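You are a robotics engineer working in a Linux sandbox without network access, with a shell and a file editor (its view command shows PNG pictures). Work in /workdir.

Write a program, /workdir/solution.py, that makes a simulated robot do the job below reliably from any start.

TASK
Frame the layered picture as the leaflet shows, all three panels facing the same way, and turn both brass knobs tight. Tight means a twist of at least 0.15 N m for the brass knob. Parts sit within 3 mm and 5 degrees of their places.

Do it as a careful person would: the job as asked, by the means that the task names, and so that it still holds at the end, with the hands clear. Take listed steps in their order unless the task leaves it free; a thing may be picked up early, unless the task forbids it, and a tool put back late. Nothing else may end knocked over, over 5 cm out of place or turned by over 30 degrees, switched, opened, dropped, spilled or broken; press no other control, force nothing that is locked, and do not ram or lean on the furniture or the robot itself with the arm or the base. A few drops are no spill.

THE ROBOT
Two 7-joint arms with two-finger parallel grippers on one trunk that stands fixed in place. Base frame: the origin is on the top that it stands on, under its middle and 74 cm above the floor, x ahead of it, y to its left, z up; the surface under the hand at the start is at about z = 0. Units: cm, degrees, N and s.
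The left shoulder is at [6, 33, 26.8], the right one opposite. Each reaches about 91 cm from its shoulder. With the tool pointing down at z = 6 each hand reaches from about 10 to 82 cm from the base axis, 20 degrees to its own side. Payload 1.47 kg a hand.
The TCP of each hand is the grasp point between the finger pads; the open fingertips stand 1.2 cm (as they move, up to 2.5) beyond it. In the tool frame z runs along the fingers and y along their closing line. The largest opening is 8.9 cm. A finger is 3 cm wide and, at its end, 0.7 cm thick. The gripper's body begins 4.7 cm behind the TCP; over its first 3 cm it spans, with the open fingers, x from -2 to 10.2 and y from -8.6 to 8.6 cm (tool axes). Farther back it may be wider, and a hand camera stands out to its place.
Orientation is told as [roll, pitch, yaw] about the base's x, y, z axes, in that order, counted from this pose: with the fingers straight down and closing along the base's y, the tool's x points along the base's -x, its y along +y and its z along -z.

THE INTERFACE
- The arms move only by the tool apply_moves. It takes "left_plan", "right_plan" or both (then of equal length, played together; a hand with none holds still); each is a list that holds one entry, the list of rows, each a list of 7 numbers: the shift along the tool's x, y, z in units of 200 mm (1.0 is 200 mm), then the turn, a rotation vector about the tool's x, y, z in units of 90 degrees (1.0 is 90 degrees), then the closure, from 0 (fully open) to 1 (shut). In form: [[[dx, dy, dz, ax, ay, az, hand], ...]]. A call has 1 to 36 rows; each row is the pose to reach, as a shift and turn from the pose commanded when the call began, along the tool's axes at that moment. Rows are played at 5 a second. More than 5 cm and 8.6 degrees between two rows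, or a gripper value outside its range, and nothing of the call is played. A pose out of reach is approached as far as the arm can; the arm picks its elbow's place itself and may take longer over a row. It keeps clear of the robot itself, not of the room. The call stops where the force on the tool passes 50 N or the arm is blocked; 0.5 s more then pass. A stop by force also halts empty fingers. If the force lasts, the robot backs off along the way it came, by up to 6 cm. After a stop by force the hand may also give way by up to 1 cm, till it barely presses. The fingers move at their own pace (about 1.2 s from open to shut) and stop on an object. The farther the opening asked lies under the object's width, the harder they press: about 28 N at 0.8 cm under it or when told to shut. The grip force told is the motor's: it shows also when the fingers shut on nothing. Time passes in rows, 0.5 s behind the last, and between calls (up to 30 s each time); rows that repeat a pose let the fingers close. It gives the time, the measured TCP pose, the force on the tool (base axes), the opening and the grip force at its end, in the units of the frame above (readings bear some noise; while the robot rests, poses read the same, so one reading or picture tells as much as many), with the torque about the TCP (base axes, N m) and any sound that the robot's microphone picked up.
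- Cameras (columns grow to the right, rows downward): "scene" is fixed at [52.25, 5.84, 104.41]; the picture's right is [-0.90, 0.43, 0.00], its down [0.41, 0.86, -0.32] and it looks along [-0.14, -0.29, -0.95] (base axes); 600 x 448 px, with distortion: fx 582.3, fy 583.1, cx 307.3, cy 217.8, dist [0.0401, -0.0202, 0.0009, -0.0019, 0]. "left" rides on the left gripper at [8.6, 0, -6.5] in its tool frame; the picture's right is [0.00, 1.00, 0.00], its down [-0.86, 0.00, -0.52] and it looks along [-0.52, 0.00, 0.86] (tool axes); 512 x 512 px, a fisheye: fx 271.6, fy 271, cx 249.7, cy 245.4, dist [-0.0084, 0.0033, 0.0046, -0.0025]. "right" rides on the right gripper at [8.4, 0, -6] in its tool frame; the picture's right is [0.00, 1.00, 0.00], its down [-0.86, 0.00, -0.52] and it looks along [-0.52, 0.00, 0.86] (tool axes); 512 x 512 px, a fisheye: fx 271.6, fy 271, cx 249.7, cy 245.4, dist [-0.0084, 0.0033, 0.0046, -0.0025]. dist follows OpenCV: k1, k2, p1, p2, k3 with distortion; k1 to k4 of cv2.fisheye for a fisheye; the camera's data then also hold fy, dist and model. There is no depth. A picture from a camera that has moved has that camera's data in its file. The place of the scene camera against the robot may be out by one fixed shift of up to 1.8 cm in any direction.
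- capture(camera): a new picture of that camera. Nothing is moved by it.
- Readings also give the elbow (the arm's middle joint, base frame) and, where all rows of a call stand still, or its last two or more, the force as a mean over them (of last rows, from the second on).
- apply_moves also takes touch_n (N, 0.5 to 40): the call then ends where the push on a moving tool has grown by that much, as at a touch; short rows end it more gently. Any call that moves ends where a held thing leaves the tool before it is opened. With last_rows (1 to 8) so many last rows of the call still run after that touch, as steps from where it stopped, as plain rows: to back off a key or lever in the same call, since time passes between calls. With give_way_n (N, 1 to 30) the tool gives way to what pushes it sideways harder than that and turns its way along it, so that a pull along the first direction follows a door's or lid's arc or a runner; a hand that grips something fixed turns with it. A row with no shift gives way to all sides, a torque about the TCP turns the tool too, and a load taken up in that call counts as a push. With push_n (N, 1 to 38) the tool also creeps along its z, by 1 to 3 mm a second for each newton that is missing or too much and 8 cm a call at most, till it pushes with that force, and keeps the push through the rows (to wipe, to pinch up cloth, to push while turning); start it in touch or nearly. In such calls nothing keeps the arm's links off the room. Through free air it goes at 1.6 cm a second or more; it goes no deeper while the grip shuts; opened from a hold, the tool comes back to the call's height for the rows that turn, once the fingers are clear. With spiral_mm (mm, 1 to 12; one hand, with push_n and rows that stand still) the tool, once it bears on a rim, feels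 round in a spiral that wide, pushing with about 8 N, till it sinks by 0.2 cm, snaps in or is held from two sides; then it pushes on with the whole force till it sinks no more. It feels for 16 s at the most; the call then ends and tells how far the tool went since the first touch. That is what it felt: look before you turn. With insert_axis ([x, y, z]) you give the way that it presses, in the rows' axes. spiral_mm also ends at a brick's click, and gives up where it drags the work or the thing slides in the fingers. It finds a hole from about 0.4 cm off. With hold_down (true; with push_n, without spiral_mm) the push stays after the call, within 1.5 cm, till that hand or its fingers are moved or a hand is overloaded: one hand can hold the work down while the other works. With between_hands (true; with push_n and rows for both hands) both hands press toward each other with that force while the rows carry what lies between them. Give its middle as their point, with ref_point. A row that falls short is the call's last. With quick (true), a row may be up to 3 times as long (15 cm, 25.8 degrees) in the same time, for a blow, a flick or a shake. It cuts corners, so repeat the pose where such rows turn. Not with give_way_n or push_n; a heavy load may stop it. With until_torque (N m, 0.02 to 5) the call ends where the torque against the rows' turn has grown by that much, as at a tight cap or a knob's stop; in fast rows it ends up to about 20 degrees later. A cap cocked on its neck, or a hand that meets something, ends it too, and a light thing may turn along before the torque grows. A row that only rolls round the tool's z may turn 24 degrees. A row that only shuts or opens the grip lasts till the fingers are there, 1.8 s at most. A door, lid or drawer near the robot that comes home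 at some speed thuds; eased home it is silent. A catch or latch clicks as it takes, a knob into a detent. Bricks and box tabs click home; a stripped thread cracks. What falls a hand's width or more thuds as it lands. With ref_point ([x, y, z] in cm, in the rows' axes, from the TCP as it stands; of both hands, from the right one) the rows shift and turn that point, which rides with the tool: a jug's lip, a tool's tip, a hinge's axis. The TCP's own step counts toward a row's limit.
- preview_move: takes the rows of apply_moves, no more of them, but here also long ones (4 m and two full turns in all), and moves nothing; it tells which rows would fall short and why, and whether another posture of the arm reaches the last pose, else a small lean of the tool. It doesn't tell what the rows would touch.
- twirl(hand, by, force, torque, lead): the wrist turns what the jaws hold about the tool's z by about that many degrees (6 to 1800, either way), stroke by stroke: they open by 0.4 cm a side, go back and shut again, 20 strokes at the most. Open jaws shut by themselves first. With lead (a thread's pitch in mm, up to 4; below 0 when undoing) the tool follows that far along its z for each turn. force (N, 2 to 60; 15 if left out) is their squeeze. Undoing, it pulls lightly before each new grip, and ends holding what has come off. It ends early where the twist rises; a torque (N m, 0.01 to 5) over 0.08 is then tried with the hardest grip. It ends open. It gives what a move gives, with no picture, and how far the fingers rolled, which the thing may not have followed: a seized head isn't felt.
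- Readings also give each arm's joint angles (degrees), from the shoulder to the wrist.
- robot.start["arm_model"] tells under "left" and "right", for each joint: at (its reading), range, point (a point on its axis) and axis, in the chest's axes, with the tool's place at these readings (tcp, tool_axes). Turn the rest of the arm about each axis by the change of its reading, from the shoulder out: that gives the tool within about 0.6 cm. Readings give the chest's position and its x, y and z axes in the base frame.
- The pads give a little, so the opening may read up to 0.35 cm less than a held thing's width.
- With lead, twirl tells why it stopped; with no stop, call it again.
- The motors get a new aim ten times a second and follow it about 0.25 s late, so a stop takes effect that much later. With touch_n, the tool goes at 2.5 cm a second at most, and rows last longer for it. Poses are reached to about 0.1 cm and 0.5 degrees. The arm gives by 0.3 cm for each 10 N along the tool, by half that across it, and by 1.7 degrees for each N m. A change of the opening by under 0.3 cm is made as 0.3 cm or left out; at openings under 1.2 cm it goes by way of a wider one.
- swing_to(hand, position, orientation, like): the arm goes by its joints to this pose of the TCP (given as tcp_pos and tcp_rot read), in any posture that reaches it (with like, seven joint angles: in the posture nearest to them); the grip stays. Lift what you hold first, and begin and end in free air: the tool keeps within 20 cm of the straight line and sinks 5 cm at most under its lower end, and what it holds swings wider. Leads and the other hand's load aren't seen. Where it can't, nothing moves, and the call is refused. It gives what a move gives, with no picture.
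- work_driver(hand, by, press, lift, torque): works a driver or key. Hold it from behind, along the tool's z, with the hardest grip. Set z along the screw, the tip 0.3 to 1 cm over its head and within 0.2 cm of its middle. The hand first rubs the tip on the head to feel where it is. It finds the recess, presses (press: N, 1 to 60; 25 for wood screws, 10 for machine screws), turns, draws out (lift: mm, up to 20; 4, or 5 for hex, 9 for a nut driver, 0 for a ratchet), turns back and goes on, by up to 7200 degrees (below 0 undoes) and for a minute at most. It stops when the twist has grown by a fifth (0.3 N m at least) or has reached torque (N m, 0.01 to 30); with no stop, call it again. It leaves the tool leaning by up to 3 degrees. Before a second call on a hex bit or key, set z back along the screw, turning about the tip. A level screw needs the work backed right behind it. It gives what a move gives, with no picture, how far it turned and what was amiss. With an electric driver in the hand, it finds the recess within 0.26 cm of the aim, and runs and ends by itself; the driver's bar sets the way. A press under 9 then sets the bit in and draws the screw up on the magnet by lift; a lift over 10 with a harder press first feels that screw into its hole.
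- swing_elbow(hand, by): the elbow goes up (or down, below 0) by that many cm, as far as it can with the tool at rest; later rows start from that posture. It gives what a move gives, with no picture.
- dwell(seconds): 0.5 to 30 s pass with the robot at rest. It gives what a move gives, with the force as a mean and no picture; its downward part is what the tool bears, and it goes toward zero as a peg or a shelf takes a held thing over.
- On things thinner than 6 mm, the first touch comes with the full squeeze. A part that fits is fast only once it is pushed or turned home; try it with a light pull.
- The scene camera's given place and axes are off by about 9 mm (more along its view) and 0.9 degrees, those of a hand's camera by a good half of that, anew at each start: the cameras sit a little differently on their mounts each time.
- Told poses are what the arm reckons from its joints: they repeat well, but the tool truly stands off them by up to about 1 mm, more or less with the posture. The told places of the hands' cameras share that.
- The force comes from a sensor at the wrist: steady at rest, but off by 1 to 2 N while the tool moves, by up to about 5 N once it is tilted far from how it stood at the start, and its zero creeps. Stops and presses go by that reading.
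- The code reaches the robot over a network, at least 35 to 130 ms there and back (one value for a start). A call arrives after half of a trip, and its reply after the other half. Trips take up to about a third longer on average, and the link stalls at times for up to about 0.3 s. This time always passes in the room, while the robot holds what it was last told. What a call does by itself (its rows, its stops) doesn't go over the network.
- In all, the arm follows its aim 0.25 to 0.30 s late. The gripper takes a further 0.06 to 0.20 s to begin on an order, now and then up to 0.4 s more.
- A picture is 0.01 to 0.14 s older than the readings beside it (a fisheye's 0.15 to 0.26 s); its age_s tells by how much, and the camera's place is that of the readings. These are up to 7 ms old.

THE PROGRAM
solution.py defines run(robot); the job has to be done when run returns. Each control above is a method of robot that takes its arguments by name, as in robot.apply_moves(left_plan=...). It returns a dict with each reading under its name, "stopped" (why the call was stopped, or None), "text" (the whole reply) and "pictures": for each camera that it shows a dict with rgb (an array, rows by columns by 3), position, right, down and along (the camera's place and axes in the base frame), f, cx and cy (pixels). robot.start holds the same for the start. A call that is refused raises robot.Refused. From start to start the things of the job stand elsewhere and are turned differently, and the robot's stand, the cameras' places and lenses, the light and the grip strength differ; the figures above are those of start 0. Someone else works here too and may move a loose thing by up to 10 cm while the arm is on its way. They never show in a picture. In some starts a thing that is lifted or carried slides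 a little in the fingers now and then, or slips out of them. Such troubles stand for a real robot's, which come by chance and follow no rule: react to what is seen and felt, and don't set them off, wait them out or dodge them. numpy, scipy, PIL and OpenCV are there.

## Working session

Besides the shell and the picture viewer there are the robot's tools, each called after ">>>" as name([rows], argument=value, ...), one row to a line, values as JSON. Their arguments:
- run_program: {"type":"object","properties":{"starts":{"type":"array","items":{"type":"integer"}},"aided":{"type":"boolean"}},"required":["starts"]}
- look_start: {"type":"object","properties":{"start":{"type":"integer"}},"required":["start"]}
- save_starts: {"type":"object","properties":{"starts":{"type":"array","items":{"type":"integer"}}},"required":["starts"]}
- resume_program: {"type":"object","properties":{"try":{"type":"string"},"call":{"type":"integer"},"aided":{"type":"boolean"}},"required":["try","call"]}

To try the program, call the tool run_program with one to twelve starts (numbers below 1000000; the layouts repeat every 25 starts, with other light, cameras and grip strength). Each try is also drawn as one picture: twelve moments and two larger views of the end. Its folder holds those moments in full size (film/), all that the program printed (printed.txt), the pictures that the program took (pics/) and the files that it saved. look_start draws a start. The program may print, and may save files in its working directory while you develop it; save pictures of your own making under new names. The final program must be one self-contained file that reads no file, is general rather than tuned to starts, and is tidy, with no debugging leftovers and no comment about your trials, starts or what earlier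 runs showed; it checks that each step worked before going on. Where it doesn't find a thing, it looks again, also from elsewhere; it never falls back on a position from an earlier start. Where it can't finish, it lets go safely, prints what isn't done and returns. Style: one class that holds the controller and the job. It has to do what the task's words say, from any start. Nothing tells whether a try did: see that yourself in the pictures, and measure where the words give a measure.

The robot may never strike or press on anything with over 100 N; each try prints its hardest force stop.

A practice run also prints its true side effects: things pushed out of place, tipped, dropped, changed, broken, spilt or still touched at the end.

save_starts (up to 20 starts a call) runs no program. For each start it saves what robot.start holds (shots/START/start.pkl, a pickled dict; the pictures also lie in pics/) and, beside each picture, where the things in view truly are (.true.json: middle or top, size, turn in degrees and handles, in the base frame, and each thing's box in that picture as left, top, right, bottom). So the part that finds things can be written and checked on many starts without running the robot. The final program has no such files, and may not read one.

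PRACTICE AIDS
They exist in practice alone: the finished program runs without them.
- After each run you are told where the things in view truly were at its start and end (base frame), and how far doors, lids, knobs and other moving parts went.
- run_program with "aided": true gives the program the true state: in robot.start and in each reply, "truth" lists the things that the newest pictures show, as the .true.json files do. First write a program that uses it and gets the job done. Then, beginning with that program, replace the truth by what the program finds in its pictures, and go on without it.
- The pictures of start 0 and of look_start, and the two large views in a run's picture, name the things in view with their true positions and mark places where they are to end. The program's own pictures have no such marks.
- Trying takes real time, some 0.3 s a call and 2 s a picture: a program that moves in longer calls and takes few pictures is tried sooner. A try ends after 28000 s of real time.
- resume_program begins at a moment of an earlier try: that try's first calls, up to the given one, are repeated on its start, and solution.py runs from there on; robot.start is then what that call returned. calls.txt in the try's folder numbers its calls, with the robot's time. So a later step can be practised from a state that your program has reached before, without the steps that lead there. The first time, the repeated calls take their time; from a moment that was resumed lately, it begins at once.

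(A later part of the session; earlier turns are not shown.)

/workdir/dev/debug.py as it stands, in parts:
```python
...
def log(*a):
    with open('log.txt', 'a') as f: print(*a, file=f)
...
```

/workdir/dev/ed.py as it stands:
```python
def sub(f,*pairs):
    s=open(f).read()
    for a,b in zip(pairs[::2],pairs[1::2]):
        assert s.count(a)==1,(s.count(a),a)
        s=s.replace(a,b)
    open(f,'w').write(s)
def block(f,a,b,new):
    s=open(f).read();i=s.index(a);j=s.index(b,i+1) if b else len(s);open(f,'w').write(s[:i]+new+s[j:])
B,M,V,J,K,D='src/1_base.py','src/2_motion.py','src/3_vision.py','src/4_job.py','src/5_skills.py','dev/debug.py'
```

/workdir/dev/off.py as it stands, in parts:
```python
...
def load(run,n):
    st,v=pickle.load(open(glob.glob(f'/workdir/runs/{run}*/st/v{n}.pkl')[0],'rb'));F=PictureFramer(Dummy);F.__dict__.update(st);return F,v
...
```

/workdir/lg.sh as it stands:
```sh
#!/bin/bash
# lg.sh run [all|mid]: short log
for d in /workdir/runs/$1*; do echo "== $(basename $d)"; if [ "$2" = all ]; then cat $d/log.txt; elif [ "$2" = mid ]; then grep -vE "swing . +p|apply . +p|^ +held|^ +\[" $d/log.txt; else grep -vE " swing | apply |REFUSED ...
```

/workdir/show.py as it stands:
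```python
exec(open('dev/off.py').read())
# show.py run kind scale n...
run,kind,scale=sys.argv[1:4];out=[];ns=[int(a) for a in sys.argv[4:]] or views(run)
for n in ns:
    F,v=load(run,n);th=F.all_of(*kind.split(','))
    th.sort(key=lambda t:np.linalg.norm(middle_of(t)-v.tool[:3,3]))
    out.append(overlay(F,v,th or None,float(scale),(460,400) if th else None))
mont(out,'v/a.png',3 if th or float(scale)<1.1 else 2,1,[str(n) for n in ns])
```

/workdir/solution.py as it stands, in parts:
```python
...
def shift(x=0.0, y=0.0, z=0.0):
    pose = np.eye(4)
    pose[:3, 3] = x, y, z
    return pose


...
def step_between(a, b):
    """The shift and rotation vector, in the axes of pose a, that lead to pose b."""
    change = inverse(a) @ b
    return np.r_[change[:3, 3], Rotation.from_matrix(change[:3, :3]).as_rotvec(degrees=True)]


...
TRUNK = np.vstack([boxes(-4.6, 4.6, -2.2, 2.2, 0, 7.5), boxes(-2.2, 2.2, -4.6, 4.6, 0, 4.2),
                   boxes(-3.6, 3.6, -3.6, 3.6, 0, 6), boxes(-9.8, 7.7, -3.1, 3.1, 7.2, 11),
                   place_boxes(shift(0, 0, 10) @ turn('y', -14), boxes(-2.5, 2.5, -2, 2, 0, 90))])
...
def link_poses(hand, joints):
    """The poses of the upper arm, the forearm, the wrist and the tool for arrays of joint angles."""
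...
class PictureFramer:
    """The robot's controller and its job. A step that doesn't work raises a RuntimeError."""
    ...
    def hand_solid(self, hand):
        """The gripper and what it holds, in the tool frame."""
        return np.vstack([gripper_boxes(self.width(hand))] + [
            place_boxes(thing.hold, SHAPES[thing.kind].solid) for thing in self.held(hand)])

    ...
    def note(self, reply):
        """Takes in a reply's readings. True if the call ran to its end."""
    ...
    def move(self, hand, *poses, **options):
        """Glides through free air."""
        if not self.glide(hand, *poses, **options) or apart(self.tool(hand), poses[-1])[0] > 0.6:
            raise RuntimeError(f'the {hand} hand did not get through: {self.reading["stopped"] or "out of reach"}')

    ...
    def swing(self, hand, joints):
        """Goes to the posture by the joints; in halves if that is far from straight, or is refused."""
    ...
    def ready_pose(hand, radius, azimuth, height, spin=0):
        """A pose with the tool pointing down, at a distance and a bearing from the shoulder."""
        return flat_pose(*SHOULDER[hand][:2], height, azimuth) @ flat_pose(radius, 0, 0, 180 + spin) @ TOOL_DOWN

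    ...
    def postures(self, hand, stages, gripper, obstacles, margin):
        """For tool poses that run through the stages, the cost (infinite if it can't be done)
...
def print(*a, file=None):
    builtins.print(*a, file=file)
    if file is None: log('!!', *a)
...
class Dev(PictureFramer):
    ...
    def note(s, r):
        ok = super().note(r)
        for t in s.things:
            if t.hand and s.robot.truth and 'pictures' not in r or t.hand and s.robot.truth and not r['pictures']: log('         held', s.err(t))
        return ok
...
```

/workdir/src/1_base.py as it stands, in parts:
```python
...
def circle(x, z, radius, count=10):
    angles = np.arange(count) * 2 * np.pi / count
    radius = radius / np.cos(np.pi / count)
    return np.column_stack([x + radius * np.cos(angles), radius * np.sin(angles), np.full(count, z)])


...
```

```bash
cd /workdir && ./lg.sh 017_start3 all | grep -v held | sed -n '/#68 /,/#100 /p' | grep apply | cut -c1-110;  ./lg.sh 017_start3 mid | sed -n '/#164 /,/#180 /p'| cut -c1-110; ./lg.sh 017_start10 all | grep -v held| sed -n '/#65 /,/#80 /p' | cut -c1-110;  ./lg.sh 017_start3 mid | sed -n '/#233 /,/#246 /p'| cut -c1-110
```

```text
 #68 t96 apply r p[22.75 -42.6 14.73] F[-1.2 -.8 -2.2] w4.59 
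 #69 t97 apply r p[22.64 -42.51 14.26] F[-1.2 -.7 -2.2] w4.59 
 #70 t99 apply r {'touch_n': 3} p[22.63 -42.64 13.85] F[-1.2 -1. -3.1] w4.59 STOP row 6: touch
 #71 t100 apply r p[22.7 -42.49 14.26] F[-1.3 -.9 -2.2] w4.59 
 #72 t101 apply r p[22.69 -42.53 14.33] F[-1.4 -.7 -2.3] w4.59 
 #73 t102 apply r {'touch_n': 3} p[22.7 -42.53 14.02] F[-1.4 -.6 -1.1] w4.59 STOP row 5: touch
 #74 t103 apply r p[22.7 -42.53 14.29] F[-1.2 -.7 -2.5] w4.59 
 #75 t104 apply r p[22.61 -42.65 14.29] F[-1.1 -.8 -2.3] w4.59 
 #76 t106 apply r {'touch_n': 3} p[22.63 -42.66 13.35] F[-1.3 -.7 -1.4] w4.59 
 #77 t108 apply r {'touch_n': 5} p[22.61 -42.61 13.22] F[-1.1 -.9 -3.7] w4.59 STOP row 1: touch
 #78 t109 apply r p[22.64 -42.76 18.7] F[-1.4 -.6 -2.3] w4.59 
 #82 t113 apply r p[22.64 -42.61 14.77] F[-1.6 -.6 -2.3] w4.59 
 #85 t116 apply r p[22.65 -42.6 14.65] F[-1.4 -.7 -2.2] w4.59 
 #86 t117 apply r p[22.73 -42.59 14.26] F[-1.6 -.8 -2.1] w4.59 
 #87 t119 apply r {'touch_n': 3} p[22.65 -42.65 13.96] F[-1.4 -.5 -2.1] w4.59 STOP row 5: touch
 #88 t120 apply r p[22.63 -42.67 14.23] F[-1.4 -.8 -2.4] w4.59 
 #89 t120 apply r p[22.73 -42.49 14.32] F[-1.3 -.7 -2.3] w4.59 
 #90 t122 apply r {'touch_n': 3} p[22.76 -42.51 14.] F[-1.5 -1. -.7] w4.59 STOP row 5: touch
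 #91 t123 apply r p[22.64 -42.51 14.31] F[-1.4 -.8 -2.3] w4.59 
 #92 t124 apply r p[22.61 -42.75 14.17] F[-1.4 -.7 -2.6] w4.59 
 #93 t125 apply r {'touch_n': 3} p[22.63 -42.72 13.95] F[-1.2 -.4 -2.2] w4.59 STOP row 4: touch
 #94 t126 apply r p[22.6 -42.73 14.19] F[-1.5 -.8 -2.6] w4.59 
 #95 t127 apply r p[22.53 -42.52 14.34] F[-1.4 -.6 -2.1] w4.59 
 #96 t129 apply r {'touch_n': 3} p[22.58 -42.64 13.82] F[-.7 -1.1 -2.9] w4.59 STOP row 7: touch
 #97 t130 apply r p[22.46 -42.51 14.3] F[-1.6 -.7 -2.7] w4.59 
 #98 t131 apply r p[22.82 -42.66 14.25] F[-1.2 -.7 -2.2] w4.59 
 #99 t132 apply r {'touch_n': 3} p[22.81 -42.65 14.] F[-1.2 -.4 -1.] w4.59 STOP row 5: touch
 #100 t133 apply r p[22.78 -42.76 14.3] F[-1.3 -.4 -2.3] w4.59 
 #164 ref post m0.75 seen64 [.04 0 0 .01 -.3 -.07] err[.06 .12 -.06] tilt .5/1
 #164 ref plinth m0.82 seen57 [-.02 .02 -.01 0 0 .04] err[.13 .09 -.07] tilt .0/0
 #167 t206 apply r {'touch_n': 3} p[22.67 -42.59 13.83] F[-1.5 -.3 -1.7] w4.59 STOP row 5: touch
 #170 t210 apply r {'touch_n': 3} p[22.63 -42.53 13.22] F[-1.2 -2.3 -1.4] w4.59 
 #171 t211 apply r {'touch_n': 5} p[22.64 -42.63 12.94] F[-2.4 -2.4 -2.1] w4.59 
 #172 t213 apply r {'touch_n': 4} p[22.72 -42.56 12.49] F[-1.9 -1.3 -.8] w4.59 STOP row 6: touch
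 #180 examine post m0.65 lead8.8 [21.88 -44.43 9.6] err[.08 .07 0] tilt .0/0
 #65 t91 apply r p[26.99 -45.09 11.53] F[-.8 1. -1.5] w4.64 
 #66 t92 apply r p[26.91 -45.1 11.06] F[-.9 1. -1.1] w4.64 
 #67 t94 apply r {'touch_n': 3} p[26.91 -45.09 10.71] F[-.7 .9 0] w4.64 STOP row 6: touch
 #68 t94 apply r p[26.9 -45.19 11.13] F[-.8 .9 -.9] w4.64 
 #69 t95 apply r p[27.03 -45.02 11.14] F[-.6 1. -1.4] w4.64 
 #70 t97 apply r {'touch_n': 3} p[27.11 -45.07 10.78] F[-.6 .9 .2] w4.64 STOP row 5: touch
 #71 t98 apply r p[26.99 -45.11 11.13] F[-.6 .6 -1.2] w4.64 
 #72 t98 apply r p[26.83 -45.14 11.1] F[-.5 .9 -1.1] w4.64 
 #73 t100 apply r {'touch_n': 3} p[26.92 -45.14 10.72] F[-.2 1.4 -.1] w4.64 STOP row 7: touch
 #74 t101 apply r p[26.8 -45.18 11.12] F[-.8 1.1 -1.6] w4.64 
 #75 t102 apply r p[26.88 -45.02 11.11] F[-.7 1.2 -1.3] w4.64 
 #76 t103 apply r {'touch_n': 3} p[26.88 -45.02 10.82] F[-.7 1. -.2] w4.64 STOP row 5: touch
 #77 t104 apply r p[26.85 -44.91 11.09] F[-.8 1.2 -1.2] w4.64 
 #78 t105 apply r p[27. -45.28 11.16] F[-1. 1.2 -1.1] w4.64 
 #79 t107 apply r {'touch_n': 3} p[27.01 -45.29 10.79] F[-1. 1. -.1] w4.64 STOP row 6: touch
 #80 t108 apply r p[27.01 -45.27 11.11] F[-.5 1.3 -1.4] w4.64 
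 #233 ref rail m0.79 seen71 [0 0 0 -.03 -.04 0] err[0 -.07 .03] tilt .2/1
 #233 ref plinth m0.00 seen0 [0 0 0 0 0 0] err[-.03 -.01 -.06] tilt .0/0
 #236 t301 apply r {'touch_n': 3} p[25.54 -35.93 19.77] F[.1 0 -.8] w4.59 
 #237 t303 apply r {'touch_n': 5} p[25.52 -35.91 18.34] F[.1 .1 -.8] w4.59 
 #238 t304 apply r {'touch_n': 4} p[25.5 -35.94 18.] F[0 .1 .7] w4.59 STOP row 6: touch
 #246 examine rail m0.67 lead0.0 [25.51 -35.82 16.25] err[-.09 -.02 .15] tilt 2.2/0
```

```bash
cd /workdir && cat > dev/e3.py <<'E'
def run(robot):
    np.set_printoptions(precision=2,suppress=True,linewidth=200)
    F=PictureFramer(robot);h='right'
    F.move(h,shift(z=42-F.tool(h)[2,3])@F.tool(h))
    tool=F.ready_pose(h,30,0,36,0)
    q=F.postures(h,[tool[None]],F.hand_solid(h),TRUNK,0)[1][0];F.swing(h,q);cmd=link_poses(h,q)[3]
    print('swing',(F.tool(h)-cmd)[:3,3])
    def go(name,d,n=3,still=0,**k):
        nonlocal cmd
        rows=[(step_between(cmd,shift(*(np.array(d)*min(i+1,n)/n))@cmd)/(20,20,20,90,90,90)).tolist()+[0.0] for i in range(n+still)]
        F.note(robot.apply_moves(right_plan=[rows],**k));cmd=shift(*d)@cmd
        print(name,d,(100*(F.tool(h)-cmd)[:3,3]).round().astype(int),step_between(cmd,F.tool(h))[3:].round(1))
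    for _ in range(3): go('still',(0,0,0))
    F.note(robot.dwell(seconds=2));print('dwell',(F.tool(h)-cmd)[:3,3])
    for d in ((0,0,-.5),(0,0,.5),(0,0,-.5),(.05,0,0),(-.05,0,0),(0,.05,0),(0,0,-.1)):
        for _ in range(4): go('plain',d)
    for d in ((0,0,.5),(0,0,-.5)):
        for _ in range(3): go('touch',d,5,touch_n=3)
    for d in ((0,0,.5),(0,0,-.5)):
        for _ in range(3): go('wait',d,3,5)
E
cat src/[1-9]*.py dev/e3.py > solution.py
```

```text
(no output)
```

>>> run_program(starts=[3], aided=true)

```text
start 3: the program ran to its end; ended at 70 s after 46 calls; force stops 0; side effects: none; picture: runs/018_start3/film.png
truly, at the start (base frame, cm): picture plinth middle [25.6, -35.8, 1.4], turned 66.0 degrees; frame post middle [59.0, -64.0, 1.7], turned 121.0 degrees; frame post middle [57.1, -44.3, 8.3], turned -67.0 degrees; frame rail middle [41.6, -58.8, 1.6], turned -59.0 degrees; meadow panel middle [13.1, -16.7, 3.7], turned -35.0 degrees; hills panel middle [10.1, -20.9, 5.4], turned -35.0 degrees; sky panel middle [16.1, -12.4, 7.2], turned -35.0 degrees; brass knob middle [49.1, -53.0, 2.0], turned 128.0 degrees; brass knob middle [44.5, -45.6, 2.0], turned 110.0 degrees; leaflet middle [36.1, -5.0, 13.3], turned -43.0 degrees; moulding board middle [48.0, -54.9, 1.3], turned -59.0 degrees; panel rack middle [13.1, -16.7, 1.2], turned -35.0 degrees
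truly, at the end (base frame, cm): picture plinth middle [25.6, -35.8, 1.4], turned 66.0 degrees; frame post middle [59.0, -64.0, 1.7], turned 121.0 degrees; frame post middle [57.1, -44.3, 8.3], turned -67.0 degrees; frame rail middle [41.6, -58.8, 1.6], turned -59.0 degrees; meadow panel middle [13.1, -16.7, 3.7], turned -35.0 degrees; hills panel middle [10.1, -20.9, 5.4], turned -35.0 degrees; sky panel middle [16.1, -12.4, 7.2], turned -35.0 degrees; brass knob middle [49.1, -53.0, 2.0], turned 128.0 degrees; brass knob middle [44.5, -45.6, 2.0], turned 110.0 degrees; leaflet middle [36.1, -5.0, 13.3], turned -43.0 degrees; moulding board middle [48.0, -54.9, 1.3], turned -59.0 degrees; panel rack middle [13.1, -16.7, 1.2], turned -35.0 degrees
swing [-0.01 -0.01 -0.07]
still (0, 0, 0) [-1 -1 -5] [-0.2  0.1 -0.1]
still (0, 0, 0) [-1 -1 -5] [-0.2  0.1 -0.1]
still (0, 0, 0) [-1 -1 -5] [-0.2  0.1 -0.1]
dwell [-0.01 -0.01 -0.06]
plain (0, 0, -0.5) [-1  0 -2] [-0.2  0.  -0.1]
plain (0, 0, -0.5) [-1  0  1] [-0.2  0.1 -0.1]
plain (0, 0, -0.5) [ 2 -3 -2] [-0.2  0.  -0.1]
plain (0, 0, -0.5) [ 0 -3  4] [-0.2  0.1 -0.1]
plain (0, 0, 0.5) [ 0 -3 -5] [-0.2  0.1 -0.1]
plain (0, 0, 0.5) [-1 -2 -2] [-0.2  0.1 -0.1]
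plain (0, 0, 0.5) [-3 -3  0] [-0.2  0.1 -0.1]
plain (0, 0, 0.5) [ 0 -2 -5] [-0.2  0.1 -0.1]
plain (0, 0, -0.5) [ 1 -4 -5] [-0.2  0.  -0.1]
plain (0, 0, -0.5) [ 2 -2  0] [-0.2  0.1 -0.1]
plain (0, 0, -0.5) [ 2 -2  3] [-0.2  0.1 -0.1]
plain (0, 0, -0.5) [ 0 -4 -3] [-0.2  0.1 -0.1]
plain (0.05, 0, 0) [-6 -4 -4] [-0.2  0.1 -0.1]
plain (0.05, 0, 0) [ 2 -5 -3] [-0.2  0.1 -0.1]
plain (0.05, 0, 0) [-4 -5 -3] [-0.2  0.1 -0.1]
plain (0.05, 0, 0) [ 1 -5 -4] [-0.2  0.1 -0.1]
plain (-0.05, 0, 0) [ 5 -5 -4] [-0.2  0.1 -0.1]
plain (-0.05, 0, 0) [-1  6 -2] [-0.2  0.1 -0.1]
plain (-0.05, 0, 0) [ 5  6 -1] [-0.2  0.1 -0.1]
plain (-0.05, 0, 0) [-2  4 -1] [-0.2  0.1 -0.1]
plain (0, 0.05, 0) [-1 -1 -1] [-0.2  0.1 -0.1]
plain (0, 0.05, 0) [ 0  4 -3] [-0.2  0.1 -0.1]
plain (0, 0.05, 0) [-1 -2 -3] [-0.2  0.1 -0.1]
plain (0, 0.05, 0) [-1  4 -2] [-0.2  0.1 -0.1]
plain (0, 0, -0.1) [ 0  3 -3] [-0.2  0.1 -0.1]
plain (0, 0, -0.1) [-1  3 -4] [-0.2  0.1 -0.1]
plain (0, 0, -0.1) [-2  3 -4] [-0.2  0.1 -0.1]
plain (0, 0, -0.1) [ 0  1 -4] [-0.2  0.1 -0.1]
touch (0, 0, 0.5) [-3  3  2] [-0.2  0.1 -0.1]
touch (0, 0, 0.5) [-3  1 -3] [-0.2  0.1 -0.1]
touch (0, 0, 0.5) [-7  1  2] [-0.2  0.1 -0.1]
touch (0, 0, -0.5) [0 2 4] [-0.2  0.1 -0.1]
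touch (0, 0, -0.5) [-3  2  6] [-0.2  0.1 -0.1]
touch (0, 0, -0.5) [ 0  1 -1] [-0.2  0.1 -0.1]
wait (0, 0, 0.5) [-1 -1 -3] [-0.2  0.1 -0.1]
wait (0, 0, 0.5) [-2 -1  2] [-0.2  0.1 -0.1]
wait (0, 0, 0.5) [-2 -1 -2] [-0.2  0.1 -0.1]
wait (0, 0, -0.5) [-1 -2  0] [-0.2  0.1 -0.1]
wait (0, 0, -0.5) [-3 -2  0] [-0.2  0.1 -0.1]
wait (0, 0, -0.5) [ 0 -2  6] [-0.2  0.1 -0.1]
```

```bash
cd /workdir && python3 - <<'E'
exec(open('/workdir/dev/ed.py').read())
block('dev/e3.py',"    for _ in range(3): go('still'",None,'''    go('down',(0,0,-24),8)
    def pic():
        F.note(robot.dwell(seconds=.5));return cv2.cvtColor(robot.capture(camera=h)['pictures'][h]['rgb'],cv2.COLOR_RGB2GRAY).astype(np.float32)
    import pickle;out=[(cmd,F.tool(h),pic())]
    for d in [(.03,0,0)]*7+[(-.03,0,0)]*5+[(0,.03,0)]*6:
        go('p',d);im=pic();out.append((cmd,F.tool(h),im))
    pickle.dump(out,open('o.pkl','wb'))
''')
sub('dev/e3.py',"        print(name,d,","        if 0: print(name,d,")
E
cat src/[1-9]*.py dev/e3.py > solution.py
```

```text
(no output)
```

>>> run_program(starts=[3], aided=true)

```text
start 3: the program ran to its end; ended at 52 s after 59 calls; force stops 0; side effects: none; picture: runs/019_start3/film.png
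truly, at the start (base frame, cm): picture plinth middle [25.6, -35.8, 1.4], turned 66.0 degrees; frame post middle [59.0, -64.0, 1.7], turned 121.0 degrees; frame post middle [57.1, -44.3, 8.3], turned -67.0 degrees; frame rail middle [41.6, -58.8, 1.6], turned -59.0 degrees; meadow panel middle [13.1, -16.7, 3.7], turned -35.0 degrees; hills panel middle [10.1, -20.9, 5.4], turned -35.0 degrees; sky panel middle [16.1, -12.4, 7.2], turned -35.0 degrees; brass knob middle [49.1, -53.0, 2.0], turned 128.0 degrees; brass knob middle [44.5, -45.6, 2.0], turned 110.0 degrees; leaflet middle [36.1, -5.0, 13.3], turned -43.0 degrees; moulding board middle [48.0, -54.9, 1.3], turned -59.0 degrees; panel rack middle [13.1, -16.7, 1.2], turned -35.0 degrees
truly, at the end (base frame, cm): picture plinth middle [25.6, -35.8, 1.4], turned 66.0 degrees; frame post middle [59.0, -64.0, 1.7], turned 121.0 degrees; frame post middle [57.1, -44.3, 8.3], turned -67.0 degrees; frame rail middle [41.6, -58.8, 1.6], turned -59.0 degrees; meadow panel middle [13.1, -16.7, 3.7], turned -35.0 degrees; hills panel middle [10.1, -20.9, 5.4], turned -35.0 degrees; sky panel middle [16.1, -12.4, 7.2], turned -35.0 degrees; brass knob middle [49.1, -53.0, 2.0], turned 128.0 degrees; brass knob middle [44.5, -45.6, 2.0], turned 110.0 degrees; moulding board middle [48.0, -54.9, 1.3], turned -59.0 degrees; leaflet middle [36.1, -5.0, 13.3], turned -43.0 degrees; panel rack middle [13.1, -16.7, 1.2], turned -35.0 degrees
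swing [-0.01 -0.01 -0.07]
```

```bash
cd /workdir && python3 - <<'E'
import pickle,cv2,numpy as np
np.set_printoptions(precision=2,suppress=True)
o=pickle.load(open('runs/019_start3/o.pkl','rb'));a=o[0][2].astype(np.uint8)
m=np.zeros(a.shape,np.uint8);m[40:220,130:380]=1
p=cv2.goodFeaturesToTrack(a,40,.05,8,mask=m)
for c,t,im in o:
    q,s,_=cv2.calcOpticalFlowPyrLK(a,im.astype(np.uint8),p,None)
    print((c-o[0][0])[:3,3],(t-o[0][1])[:3,3],np.median((q-p)[:,0],0)[::-1]*16/271)
E
```

```text
[0. 0. 0.] [0. 0. 0.] [0. 0.]
[0.03 0.   0.  ] [0.   0.   0.03] [0.01 0.04]
[0.06 0.   0.  ] [ 0.1  -0.01  0.01] [ 0.08 -0.  ]
[0.09 0.   0.  ] [ 0.1  -0.01  0.01] [0.09 0.02]
[0.12 0.   0.  ] [ 0.1  -0.01  0.01] [0.12 0.13]
[0.15 0.   0.  ] [ 0.21  0.01 -0.01] [ 0.15 -0.  ]
[0.18 0.   0.  ] [ 0.21  0.01 -0.01] [0.19 0.09]
[0.21 0.   0.  ] [ 0.21  0.01 -0.01] [0.16 0.03]
[0.18 0.   0.  ] [ 0.21  0.01 -0.01] [0.15 0.03]
[0.15 0.   0.  ] [ 0.21  0.01 -0.01] [0.14 0.02]
[0.12 0.   0.  ] [ 0.21  0.01 -0.01] [0.17 0.03]
[0.09 0.   0.  ] [ 0.09 -0.02  0.  ] [0.11 0.12]
[0.06 0.   0.  ] [ 0.09 -0.02  0.  ] [0.04 0.01]
[0.06 0.03 0.  ] [0.09 0.08 0.  ] [0.09 0.17]
[0.06 0.06 0.  ] [0.09 0.08 0.  ] [0.08 0.08]
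[0.06 0.09 0.  ] [0.09 0.08 0.  ] [0.06 0.08]
[0.06 0.12 0.  ] [0.09 0.08 0.  ] [0.09 0.19]
[0.06 0.15 0.  ] [0.1  0.18 0.01] [0.1 0.3]
[0.06 0.18 0.  ] [0.1  0.18 0.01] [0.09 0.3 ]
```

```bash
cd /workdir && python3 - <<'E'
import pickle,cv2,numpy as np
np.set_printoptions(precision=2,suppress=True,linewidth=200)
o=pickle.load(open('runs/019_start3/o.pkl','rb'));a=o[0][2].astype(np.uint8)
m=np.zeros(a.shape,np.uint8);cv2.circle(m,(250,245),235,1,-1);m[270:,140:370]=0;m[380:]=0
p=cv2.goodFeaturesToTrack(a,4,.05,40,mask=m);print(p[:,0])
for c,t,im in o:
    q,s,_=cv2.calcOpticalFlowPyrLK(a,(im*a.mean()/im.mean()).astype(np.uint8),p,None,winSize=(15,15),maxLevel=1)
    print((c-o[0][0])[:2,3],(t-o[0][1])[:2,3],(q-p).ravel().round(1))
E
```

```text
[[109. 125.]
 [378. 330.]
 [452. 229.]
 [ 29. 317.]]
[0. 0.] [0. 0.] [0. 0. 0. 0. 0. 0. 0. 0.]
[0.03 0.  ] [0. 0.] [ 0.  -0.   0.   0.   0.  -0.  -0.  -0.1]
[0.06 0.  ] [ 0.1  -0.01] [ 0.1  1.4  0.3  0.3 -0.4  1.   0.3  0.5]
[0.09 0.  ] [ 0.1  -0.01] [ 0.1  1.4  0.3  0.3 -0.4  1.   0.3  0.6]
[0.12 0.  ] [ 0.1  -0.01] [ 0.1  1.4  0.3  0.3 -0.4  1.   0.3  0.5]
[0.15 0.  ] [0.21 0.01] [ 0.3  2.9  0.5  0.6 -0.7  2.1  0.6  1.1]
[0.18 0.  ] [0.21 0.01] [ 0.2  2.9  0.5  0.6 -0.6  2.   0.6  1.1]
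[0.21 0.  ] [0.21 0.01] [ 0.3  2.9  0.5  0.6 -0.7  2.   0.6  1.2]
[0.18 0.  ] [0.21 0.01] [ 0.3  2.9  0.5  0.6 -0.6  2.1  0.5  1.2]
[0.15 0.  ] [0.21 0.01] [ 0.3  2.9  0.5  0.6 -0.7  2.2  0.7  1.1]
[0.12 0.  ] [0.21 0.01] [ 0.3  2.9  0.5  0.6 -0.6  2.   0.6  1.1]
[0.09 0.  ] [ 0.09 -0.02] [ 0.   1.4  0.3  0.3 -0.3  1.   0.3  0.5]
[0.06 0.  ] [ 0.09 -0.02] [ 0.1  1.5  0.3  0.4 -0.3  1.1  0.2  0.6]
[0.06 0.03] [0.09 0.08] [1.3 1.2 0.2 0.2 0.5 1.1 0.7 0.7]
[0.06 0.06] [0.09 0.08] [1.4 1.1 0.2 0.2 0.6 1.1 0.7 0.6]
[0.06 0.09] [0.09 0.08] [1.3 1.1 0.2 0.2 0.5 1.1 0.8 0.6]
[0.06 0.12] [0.09 0.08] [1.2 1.2 0.2 0.2 0.6 1.1 0.7 0.7]
[0.06 0.15] [0.1  0.18] [2.5 0.9 0.1 0.1 1.3 1.1 1.2 0.8]
[0.06 0.18] [0.1  0.18] [2.5 0.9 0.1 0.1 1.3 1.1 1.2 0.8]
```

```bash
cd /workdir && cat > t5.py <<'E'
import re,sys,numpy as np
np.set_printoptions(precision=2,suppress=True,linewidth=200)
for run,a,b,yaw in (('017_start10',60,240,28),('017_start3',60,175,66),('017_start2',40,175,8)):
    rows=[]
    for l in open(f'runs/{run}/log.txt'):
        m=re.match(r" +#(\d+) t\d+ apply . \{'touch_n': (\d)\} p\[(.*?)\] F\[(.*?)\]",l)
        if m and a<int(m[1])<b and m[2] in '34': rows.append([int(m[1]),*map(float,m[3].split()),'STOP' in l and m[2]=='3'])
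    R=np.array(rows,float);c,s=np.cos(np.radians(yaw)),np.sin(np.radians(yaw));k=np.nonzero(R[:,4]==0)[0][1]
    d=(R[:,1:3]-R[k,1:3])@np.array([[c,-s],[s,c]])
    print(run,' '.join(f"{'#%d'%r[0] if i%11==0 else ''}({100*x:.0f},{100*y:.0f}:{100*(r[3]-R[k,3]-1.5):.0f}{'' if r[4] else ' IN'})" for i,(r,(x,y)) in enumerate(zip(R,d)) if abs(x)<2))
E
python3 t5.py; ./lg.sh 017_start10 | sed -n '/#218/,/INSTALL post/p'; ./lg.sh 017_start2 | grep -B7 -A7 'does not go' 
```

```text
 #218 put post final=True cost2.0 lean78 [44. 26. -44. 129. -20 100 152.]
 #221 ref post m0.63 seen61 [.01 0 .01 .01 -.05 .02] err[.1 .01 .01] tilt .2/0
 #221 ref plinth m0.88 seen35 [.14 -.03 0 0 0 .03] err[.03 .01 -.01] tilt .0/0
 #224 ref post m0.62 seen61 [0 0 0 0 -.01 .01] err[.12 .03 -.04] tilt .1/0
 #224 ref plinth m0.61 seen14 [-.11 .11 0 0 0 .59] err[-.12 .05 -.01] tilt .0/0
 #254 examine post m0.76 lead11.4 [25.28 -45.98 9.63] err[.08 .02 .03] tilt .1/0
#254 INSTALL post t293
 #49 pick post right cost2.0 lean32 [-39. 13. -13. 128. 47. 52. -147.] grasp [2.27 0 9.69] [-.87 0 -.5]
 #53 ref post m0.74 seen75 [.01 0 .01 -.21 .04 0] err[-.06 .07 .01] tilt 90.4/91
 #58 put post final=True cost0.8 lean60 [-4. 7. -1. 126. -11. 106. -10]
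 #63 ref post m0.76 seen64 [.12 -.01 -.03 .16 -.31 -.07] err[.04 .05 .09] tilt .2/0
 #63 ref plinth m0.94 seen51 [.11 .01 0 0 0 -.03] err[.04 .02 0] tilt .0/0
 #66 ref post m0.76 seen64 [.02 0 0 .03 -.1 -.06] err[.03 0 .05] tilt .1/0
 #66 ref plinth m0.83 seen56 [-.03 .01 0 0 0 .03] err[.01 .02 0] tilt .0/0
!! the part does not go into its place
 #100 put post final=True cost0.8 lean60 [-3. 8. -1. 126. -11. 106. -10]
 #103 ref post m0.81 seen64 [.02 0 -.01 -.02 -.13 -.05] err[.09 -.02 .08] tilt .2/0
 #103 ref plinth m0.94 seen51 [.03 -.02 0 0 0 .06] err[.04 0 -.01] tilt .0/0
 #106 ref post m0.82 seen64 [.02 0 -.01 0 -.07 .01] err[.12 0 .06] tilt .1/0
 #106 ref plinth m0.90 seen56 [-.01 .03 0 0 0 -.08] err[.03 .03 0] tilt .0/0
 #122 examine post m0.74 lead15.7 [25.81 -39.98 9.62] err[.01 .02 .02] tilt .1/0
#122 INSTALL post t159Traceback (most recent call last):
  File "/workdir/t5.py", line 8, in <module>
    R=np.array(rows,float);c,s=np.cos(np.radians(yaw)),np.sin(np.radians(yaw));k=np.nonzero(R[:,4]==0)[0][1]
                                                                                 ~~~~~~~~~~~~~~~~~~~~~~~~^^^
IndexError: index 1 is out of bounds for axis 0 with size 0
```

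```bash
cd /workdir && sed -i "s/rows.append(\[int(m\[1\]),\*map(float,m\[3\].split()),'STOP' in l and m\[2\]=='3'\])/rows.append([int(m[1]),*map(float,m[3].split()),('STOP' in l and m[2]=='3')])/; s/60,240,28/60,252,28/" t5.py; python3 t5.py; python3 show.py 017_start10 all 1 101 104; 
```

```text
017_start10 #67(-14,-5:-42) (5,-13:-35) (-15,-10:-41) (-13,3:-31) (-15,-27:-34) (10,-12:-32) (-23,-16:-33) (-3,3:-33) (-17,-21:-32) (-5,-31:-32) (-22,5:8) #107(-17,4:1) (-5,-2:-15) (-28,1:-1) (-17,11:0) (-23,-20:1) (-2,-1:-11) (-34,2:2) (-5,20:-1) (-23,-22:1) (-3,-14:-11) (-24,17:1) #147(-32,1:1) (-2,-7:-26) (-32,-5:2) (-18,9:2) (-24,-15:2) (-8,-4:-15) (-37,-11:1) (-12,7:0) (-27,-17:0) (-10,-32:2) (-28,8:2) #187(-20,-10:0) (-7,-7:-8) (-29,-12:3) (-20,1:2) (-23,-25:2) (-6,-5:-14) (-40,-8:0) (-11,11:-1) (-25,-24:0) (-12,-25:2) (-30,6:-1) #227(-27,-7:0) (-12,-6:2) (-26,-2:-1) (-18,14:0) (-16,-23:0) (1,-6:-66 IN) (0,0:-150 IN)
017_start3 #70(-10,-4:-87) (3,-6:-70) (-12,-5:-137 IN) (-10,-7:-76) (7,-11:-72) (-17,-8:-77) (-12,0:-90) (-4,-21:-72) (11,-5:-72) (-27,-6:-71) (-2,9:-85) #111(-10,-19:-72) (1,-25:-70) (-22,10:-73) (-7,-3:-86) (6,-8:-72) (-16,-9:-74) (-2,6:-74) (-10,-20:-74) (10,-11:-73) (-25,-5:-71) (5,8:-70) #151(-17,-27:-72) (4,-21:-72) (-13,10:-76) (-4,-6:-89) (0,0:-150 IN) (1,-9:-223 IN)
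017_start2 #69(3,-2:-44) (12,-7:1) (-4,-7:2) (2,13:-1) (3,-21:0) (12,-1:-12) (-19,-2:2) (9,12:0) (-3,-19:2) (11,-25:3) (-7,12:2) #109(7,-1:-78 IN) (0,0:-150 IN)
```

View /workdir/v/a.png

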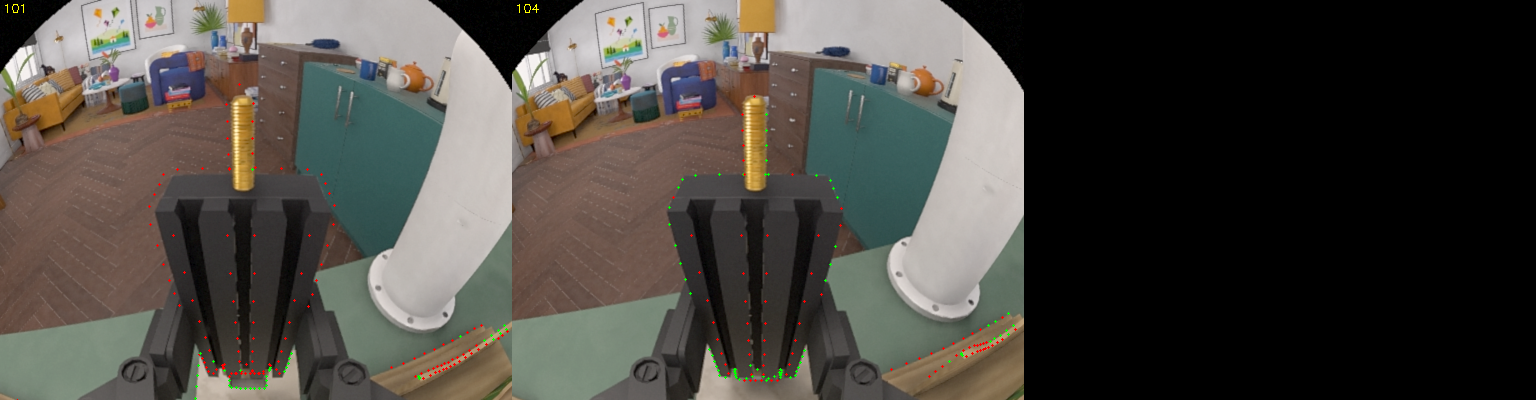

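```bash
cd /workdir && ./lg.sh 017_start2 all | grep -B12 -A1 'slipped out'| cut -c1-150; ./lg.sh 017_start2 | sed -n '/slipped out/,$p' | grep -v "knob {" | head -32; grep -h "knob {" runs/017_start{2,10}/log.txt | awk 'NR%7==1||NR%7==2||NR%7==3' | cut -c1-170;  grep -h "twirl" runs/017_start{2,10}/log.txt | sed 's/.*lead.: 1.0}//' | cut -c1-200
```

```text
 #196 t257 swing r p[62.44 -72.54 9.23] F[-.2 .4 -.1] w6.05 
 #198 examine knob m0.71 lead0.0 [68.59 -71.57 2.05] err[-.01 .03 .05] tilt .0/0
 #198 pick knob right cost1.1 lean15 [-37. 49. 3. 68. 9. 51. 136.] grasp [-.27 0 1.86] [.26 0 -.97]
 #199 t265 apply r p[62.43 -72.54 9.23] F[-.4 0 .2] w3.92 
 #200 t268 swing r p[66.73 -71.7 10.45] F[-.6 -.1 .2] w3.92 
 #202 ref knob m0.66 seen15 [-.01 .07 0 0 0 0] err[-.07 .05 .05] tilt .0/0
 #203 t270 apply r p[66.73 -71.7 10.42] F[0 -.1 -.3] w3.92 
 #204 t274 apply r {'touch_n': 5} p[68.24 -71.54 3.94] F[-.2 0 -.3] w3.96 
 #205 t275 apply r p[68.24 -71.54 3.92] F[-.2 -.1 -.2] w2.6 
 #206 t276 apply r {'touch_n': 12} p[68.24 -71.51 4.62] F[0 .3 -1.] w2.6 
 held err[-.07 .08 .05] tilt .1/0
 #207 t278 apply r p[66.66 -71.77 10.31] F[-.3 .2 -.4] w0.0 STOP row 4: the held thing left the tool
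!! the knob slipped out of the fingers
 #208 t279 swing r p[65.86 -72.19 16.91] F[-.3 -.3 -.3] w0.0 
!! the knob slipped out of the fingers
 #213 examine knob False m0.06 lead0.0 [66.29 -71.98 8.5] err[-1.21 -.08 6.5] tilt .0/0
 #219 find_again knob 2 [67.44 -71.91 1.92] err[-.06 -.01 -.08] tilt 7.5/0
 #225 examine knob m0.70 lead0.0 [67.5 -71.9 2.05] err[0 0 .05] tilt .0/0
 #225 pick knob right cost1.0 lean15 [-34. 44. 1. 78. 2. 43. -8.] grasp [.27 0 1.86] [-.26 0 -.97]
 #229 ref knob m0.71 seen15 [.08 .02 0 0 0 0] err[.02 .08 .05] tilt .0/0
 #234 put knob final=False cost1.2 lean15 [-9. 26. 2. 104. 13. 60 -135.]
 #237 ref knob m0.66 seen10 [-.02 .04 .08 .05 0 .01] err[-.04 .07 .11] tilt .3/1
 #240 ref knob m0.67 seen10 [-.01 0 0 -.01 0 0] err[-.1 .13 .14] tilt .2/0
 #251 examine knob m0.77 lead0.0 [57.53 -34.53 1.21] err[-.17 .07 .01] tilt .0/0
 #251 pick knob right cost0.6 lean0 [0 18. -2. 117. 1. 45. 144.] grasp [0 0 1.65] [0 0 -1.]
 #255 ref knob m0.61 seen15 [-.03 -.01 0 0 0 0] err[-.17 .04 .01] tilt .0/0
 #260 put knob final=True cost0.8 lean0 [-3. -16. -3. 129. -1. 67. -104.]
 #264 ref knob m0.49 seen12 [.08 .07 0 .13 0 .03] err[-.06 -.04 -.06] tilt .3/0
 #264 ref plinth m0.65 seen138 [-.05 .05 0 0 0 .07] err[-.09 -.03 -.02] tilt .0/0
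 #267 ref knob False m0.39 seen11 [0 .02 0 .01 0 0] err[-.1 .01 -.06] tilt .1/0
!! the knob has slid in the fingers
 #267 put knob final=True cost0.5 lean0 [-6. -17. 0 130 0 67. 136.]
 #270 ref knob m0.54 seen11 [-.03 .01 0 0 0 0] err[-.02 -.02 -.03] tilt .0/0
 #270 ref plinth m0.73 seen114 [-.05 -.01 -.01 .01 0 -.09] err[-.14 -.05 -.02] tilt .0/0
 #273 ref knob m0.49 seen11 [-.02 .03 0 -.01 0 0] err[-.1 .07 -.05] tilt .0/0
 #273 ref plinth m0.74 seen102 [-.02 .01 0 .01 0 -.01] err[-.16 -.04 -.02] tilt .0/0
 #289 examine knob m0.70 lead0.0 [44.63 -37.2 18.13] err[-.17 0 .03] tilt .0/0
#289 INSTALL knob t565
 #295 examine knob m0.71 lead0.0 [55.26 -63.7 1.99] err[-.14 .1 -.01] tilt .0/0
 #295 pick knob right cost0.6 lean0 [-30 29. -2. 99. 1. 52. -96.] grasp [0 0 1.65] [0 0 -1.]
 #299 ref knob m0.63 seen15 [.03 -.03 0 0 0 0] err[-.09 .11 -.01] tilt .0/0
 #304 put knob final=True cost1.1 lean0 [-22. -58. 1. 155. 1. 82. -120]
 #307 ref knob m0.50 seen11 [0 -.03 0 0 0 0] err[-.05 .03 -.1] tilt .2/0
 #307 ref plinth m0.71 seen146 [.11 .01 0 0 .01 .09] err[-.08 -.01 -.03] tilt .0/0
 #310 ref knob False m0.37 seen11 [-.01 -.02 0 -.02 0 0] err[-.07 .02 -.02] tilt .2/0
!! the knob has slid in the fingers
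   knob {'centre': [44.8, -37.2, 18.7], 'yaw': -128.0, 'tilt': 0, 'foot_top_z': [17.5, 19.9]} dz [0.06 0.06 0.61] T [0.01, -0.03, -0.02]
   knob {'centre': [44.8, -37.3, 18.7], 'yaw': -132.0, 'tilt': 0, 'foot_top_z': [17.5, 20.0]} dz [ 0.06 -0.01  0.38] T [0.0, -0.09, -0.02]
   knob {'centre': [44.8, -37.2, 18.6], 'yaw': -132.0, 'tilt': 0, 'foot_top_z': [17.4, 19.8]} dz [-0.03  0.1   0.24] T [-0.06, -0.03, -0.02]
   knob {'centre': [25.9, -40.1, 19.1], 'yaw': 141.0, 'tilt': 0, 'foot_top_z': [17.9, 20.4]} dz [0.38 0.04 1.05] T [-0.09, 0.07, 0.01]
   knob {'centre': [25.6, -39.9, 18.7], 'yaw': 146.0, 'tilt': 0, 'foot_top_z': [17.5, 20.0]} dz [-0.02  0.19  0.5 ] T [-0.23, 0.04, 0.0]
   knob {'centre': [25.6, -40.0, 18.6], 'yaw': 147.0, 'tilt': 0, 'foot_top_z': [17.4, 19.9]} dz [0.01 0.17 0.42] T [-0.14, 0.09, 0.0]
   knob {'centre': [42.1, -36.9, 18.7], 'yaw': -51.0, 'tilt': 0, 'foot_top_z': [17.5, 20.0]} dz [-0.01 -0.07  0.69] T [-0.02, -0.06, -0.01]
   knob {'centre': [42.0, -37.1, 18.7], 'yaw': -60.0, 'tilt': 1, 'foot_top_z': [17.5, 20.0]} dz [-0.14 -0.32  0.45] T [0.06, -0.17, 0.0]
   knob {'centre': [42.1, -36.9, 18.6], 'yaw': -60.0, 'tilt': 0, 'foot_top_z': [17.4, 19.8]} dz [-0.08 -0.14  0.35] T [-0.02, -0.02, -0.01]
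   knob {'centre': [25.2, -46.2, 18.7], 'yaw': 119.0, 'tilt': 1, 'foot_top_z': [17.5, 20.0]} dz [ 0.27 -0.04  0.71] T [-0.03, 0.0, -0.01]
   knob {'centre': [25.2, -46.3, 18.8], 'yaw': 119.0, 'tilt': 1, 'foot_top_z': [17.5, 20.0]} dz [ 0.28 -0.2   0.53] T [0.01, -0.12, 0.01]
   knob {'centre': [25.1, -46.1, 18.6], 'yaw': 119.0, 'tilt': 0, 'foot_top_z': [17.4, 19.8]} dz [ 0.3  -0.03  0.47] T [0.0, 0.0, -0.01]
 p[ 44.56 -37.2   20.01] F[-0.3  0.3  0.2] w3.92   fingers rolled=360.0 strokes=3
 p[ 44.61 -37.25  19.85] F[-0.3  0.3  0.1] w3.92   fingers rolled=720.0 strokes=5
 p[ 44.66 -37.17  19.59] F[0.  0.1 0.5] w3.87   fingers rolled=920.0 strokes=6
 p[ 44.75 -37.14  19.53] F[0.1 0.2 0.8] w3.92  STOP the twist at the wrist rose to the torque asked for fingers rolled=140.0 strokes=3
 p[ 25.52 -39.92  20.08] F[0.3 0.7 0.6] w3.85   fingers rolled=360.0 strokes=3
 p[ 25.51 -39.94  19.79] F[-0.4  0.8  0.6] w3.85   fingers rolled=720.0 strokes=5
 p[ 25.47 -39.95  19.43] F[-0.5  0.5  0. ] w3.85   fingers rolled=960.0 strokes=6
 p[ 25.5  -39.95  19.42] F[-0.3  0.5  0. ] w3.85  STOP the twist at the wrist rose to the torque asked for fingers rolled=154.0 strokes=3
 p[ 42.04 -36.95  20.06] F[-0.2  0.2  0.3] w3.78   fingers rolled=360.0 strokes=4
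 p[ 42.1  -36.96  19.82] F[-0.2 -0.1  0.4] w3.78   fingers rolled=720.0 strokes=6
 p[ 42.32 -36.91  19.48] F[-0.3  0.3  0.5] w3.78   fingers rolled=1010.0 strokes=7
 p[ 42.24 -36.84  19.46] F[-0.4  0.   0.5] w3.82  STOP the twist at the wrist rose to the torque asked for fingers rolled=85.0 strokes=3
 p[ 25.17 -46.11  20.13] F[0.  0.  0.2] w3.78   fingers rolled=360.0 strokes=3
 p[ 25.12 -46.04  19.94] F[-0.2 -0.2  0.4] w3.78   fingers rolled=720.0 strokes=5
 p[ 25.11 -46.02  19.69] F[-0.2 -0.2  0.3] w3.78   fingers rolled=920.0 strokes=6
 p[ 25.11 -46.02  19.69] F[-0.1 -0.3  0.4] w2.5  STOP the wrist has no room to roll fingers rolled=0.0 strokes=0
```

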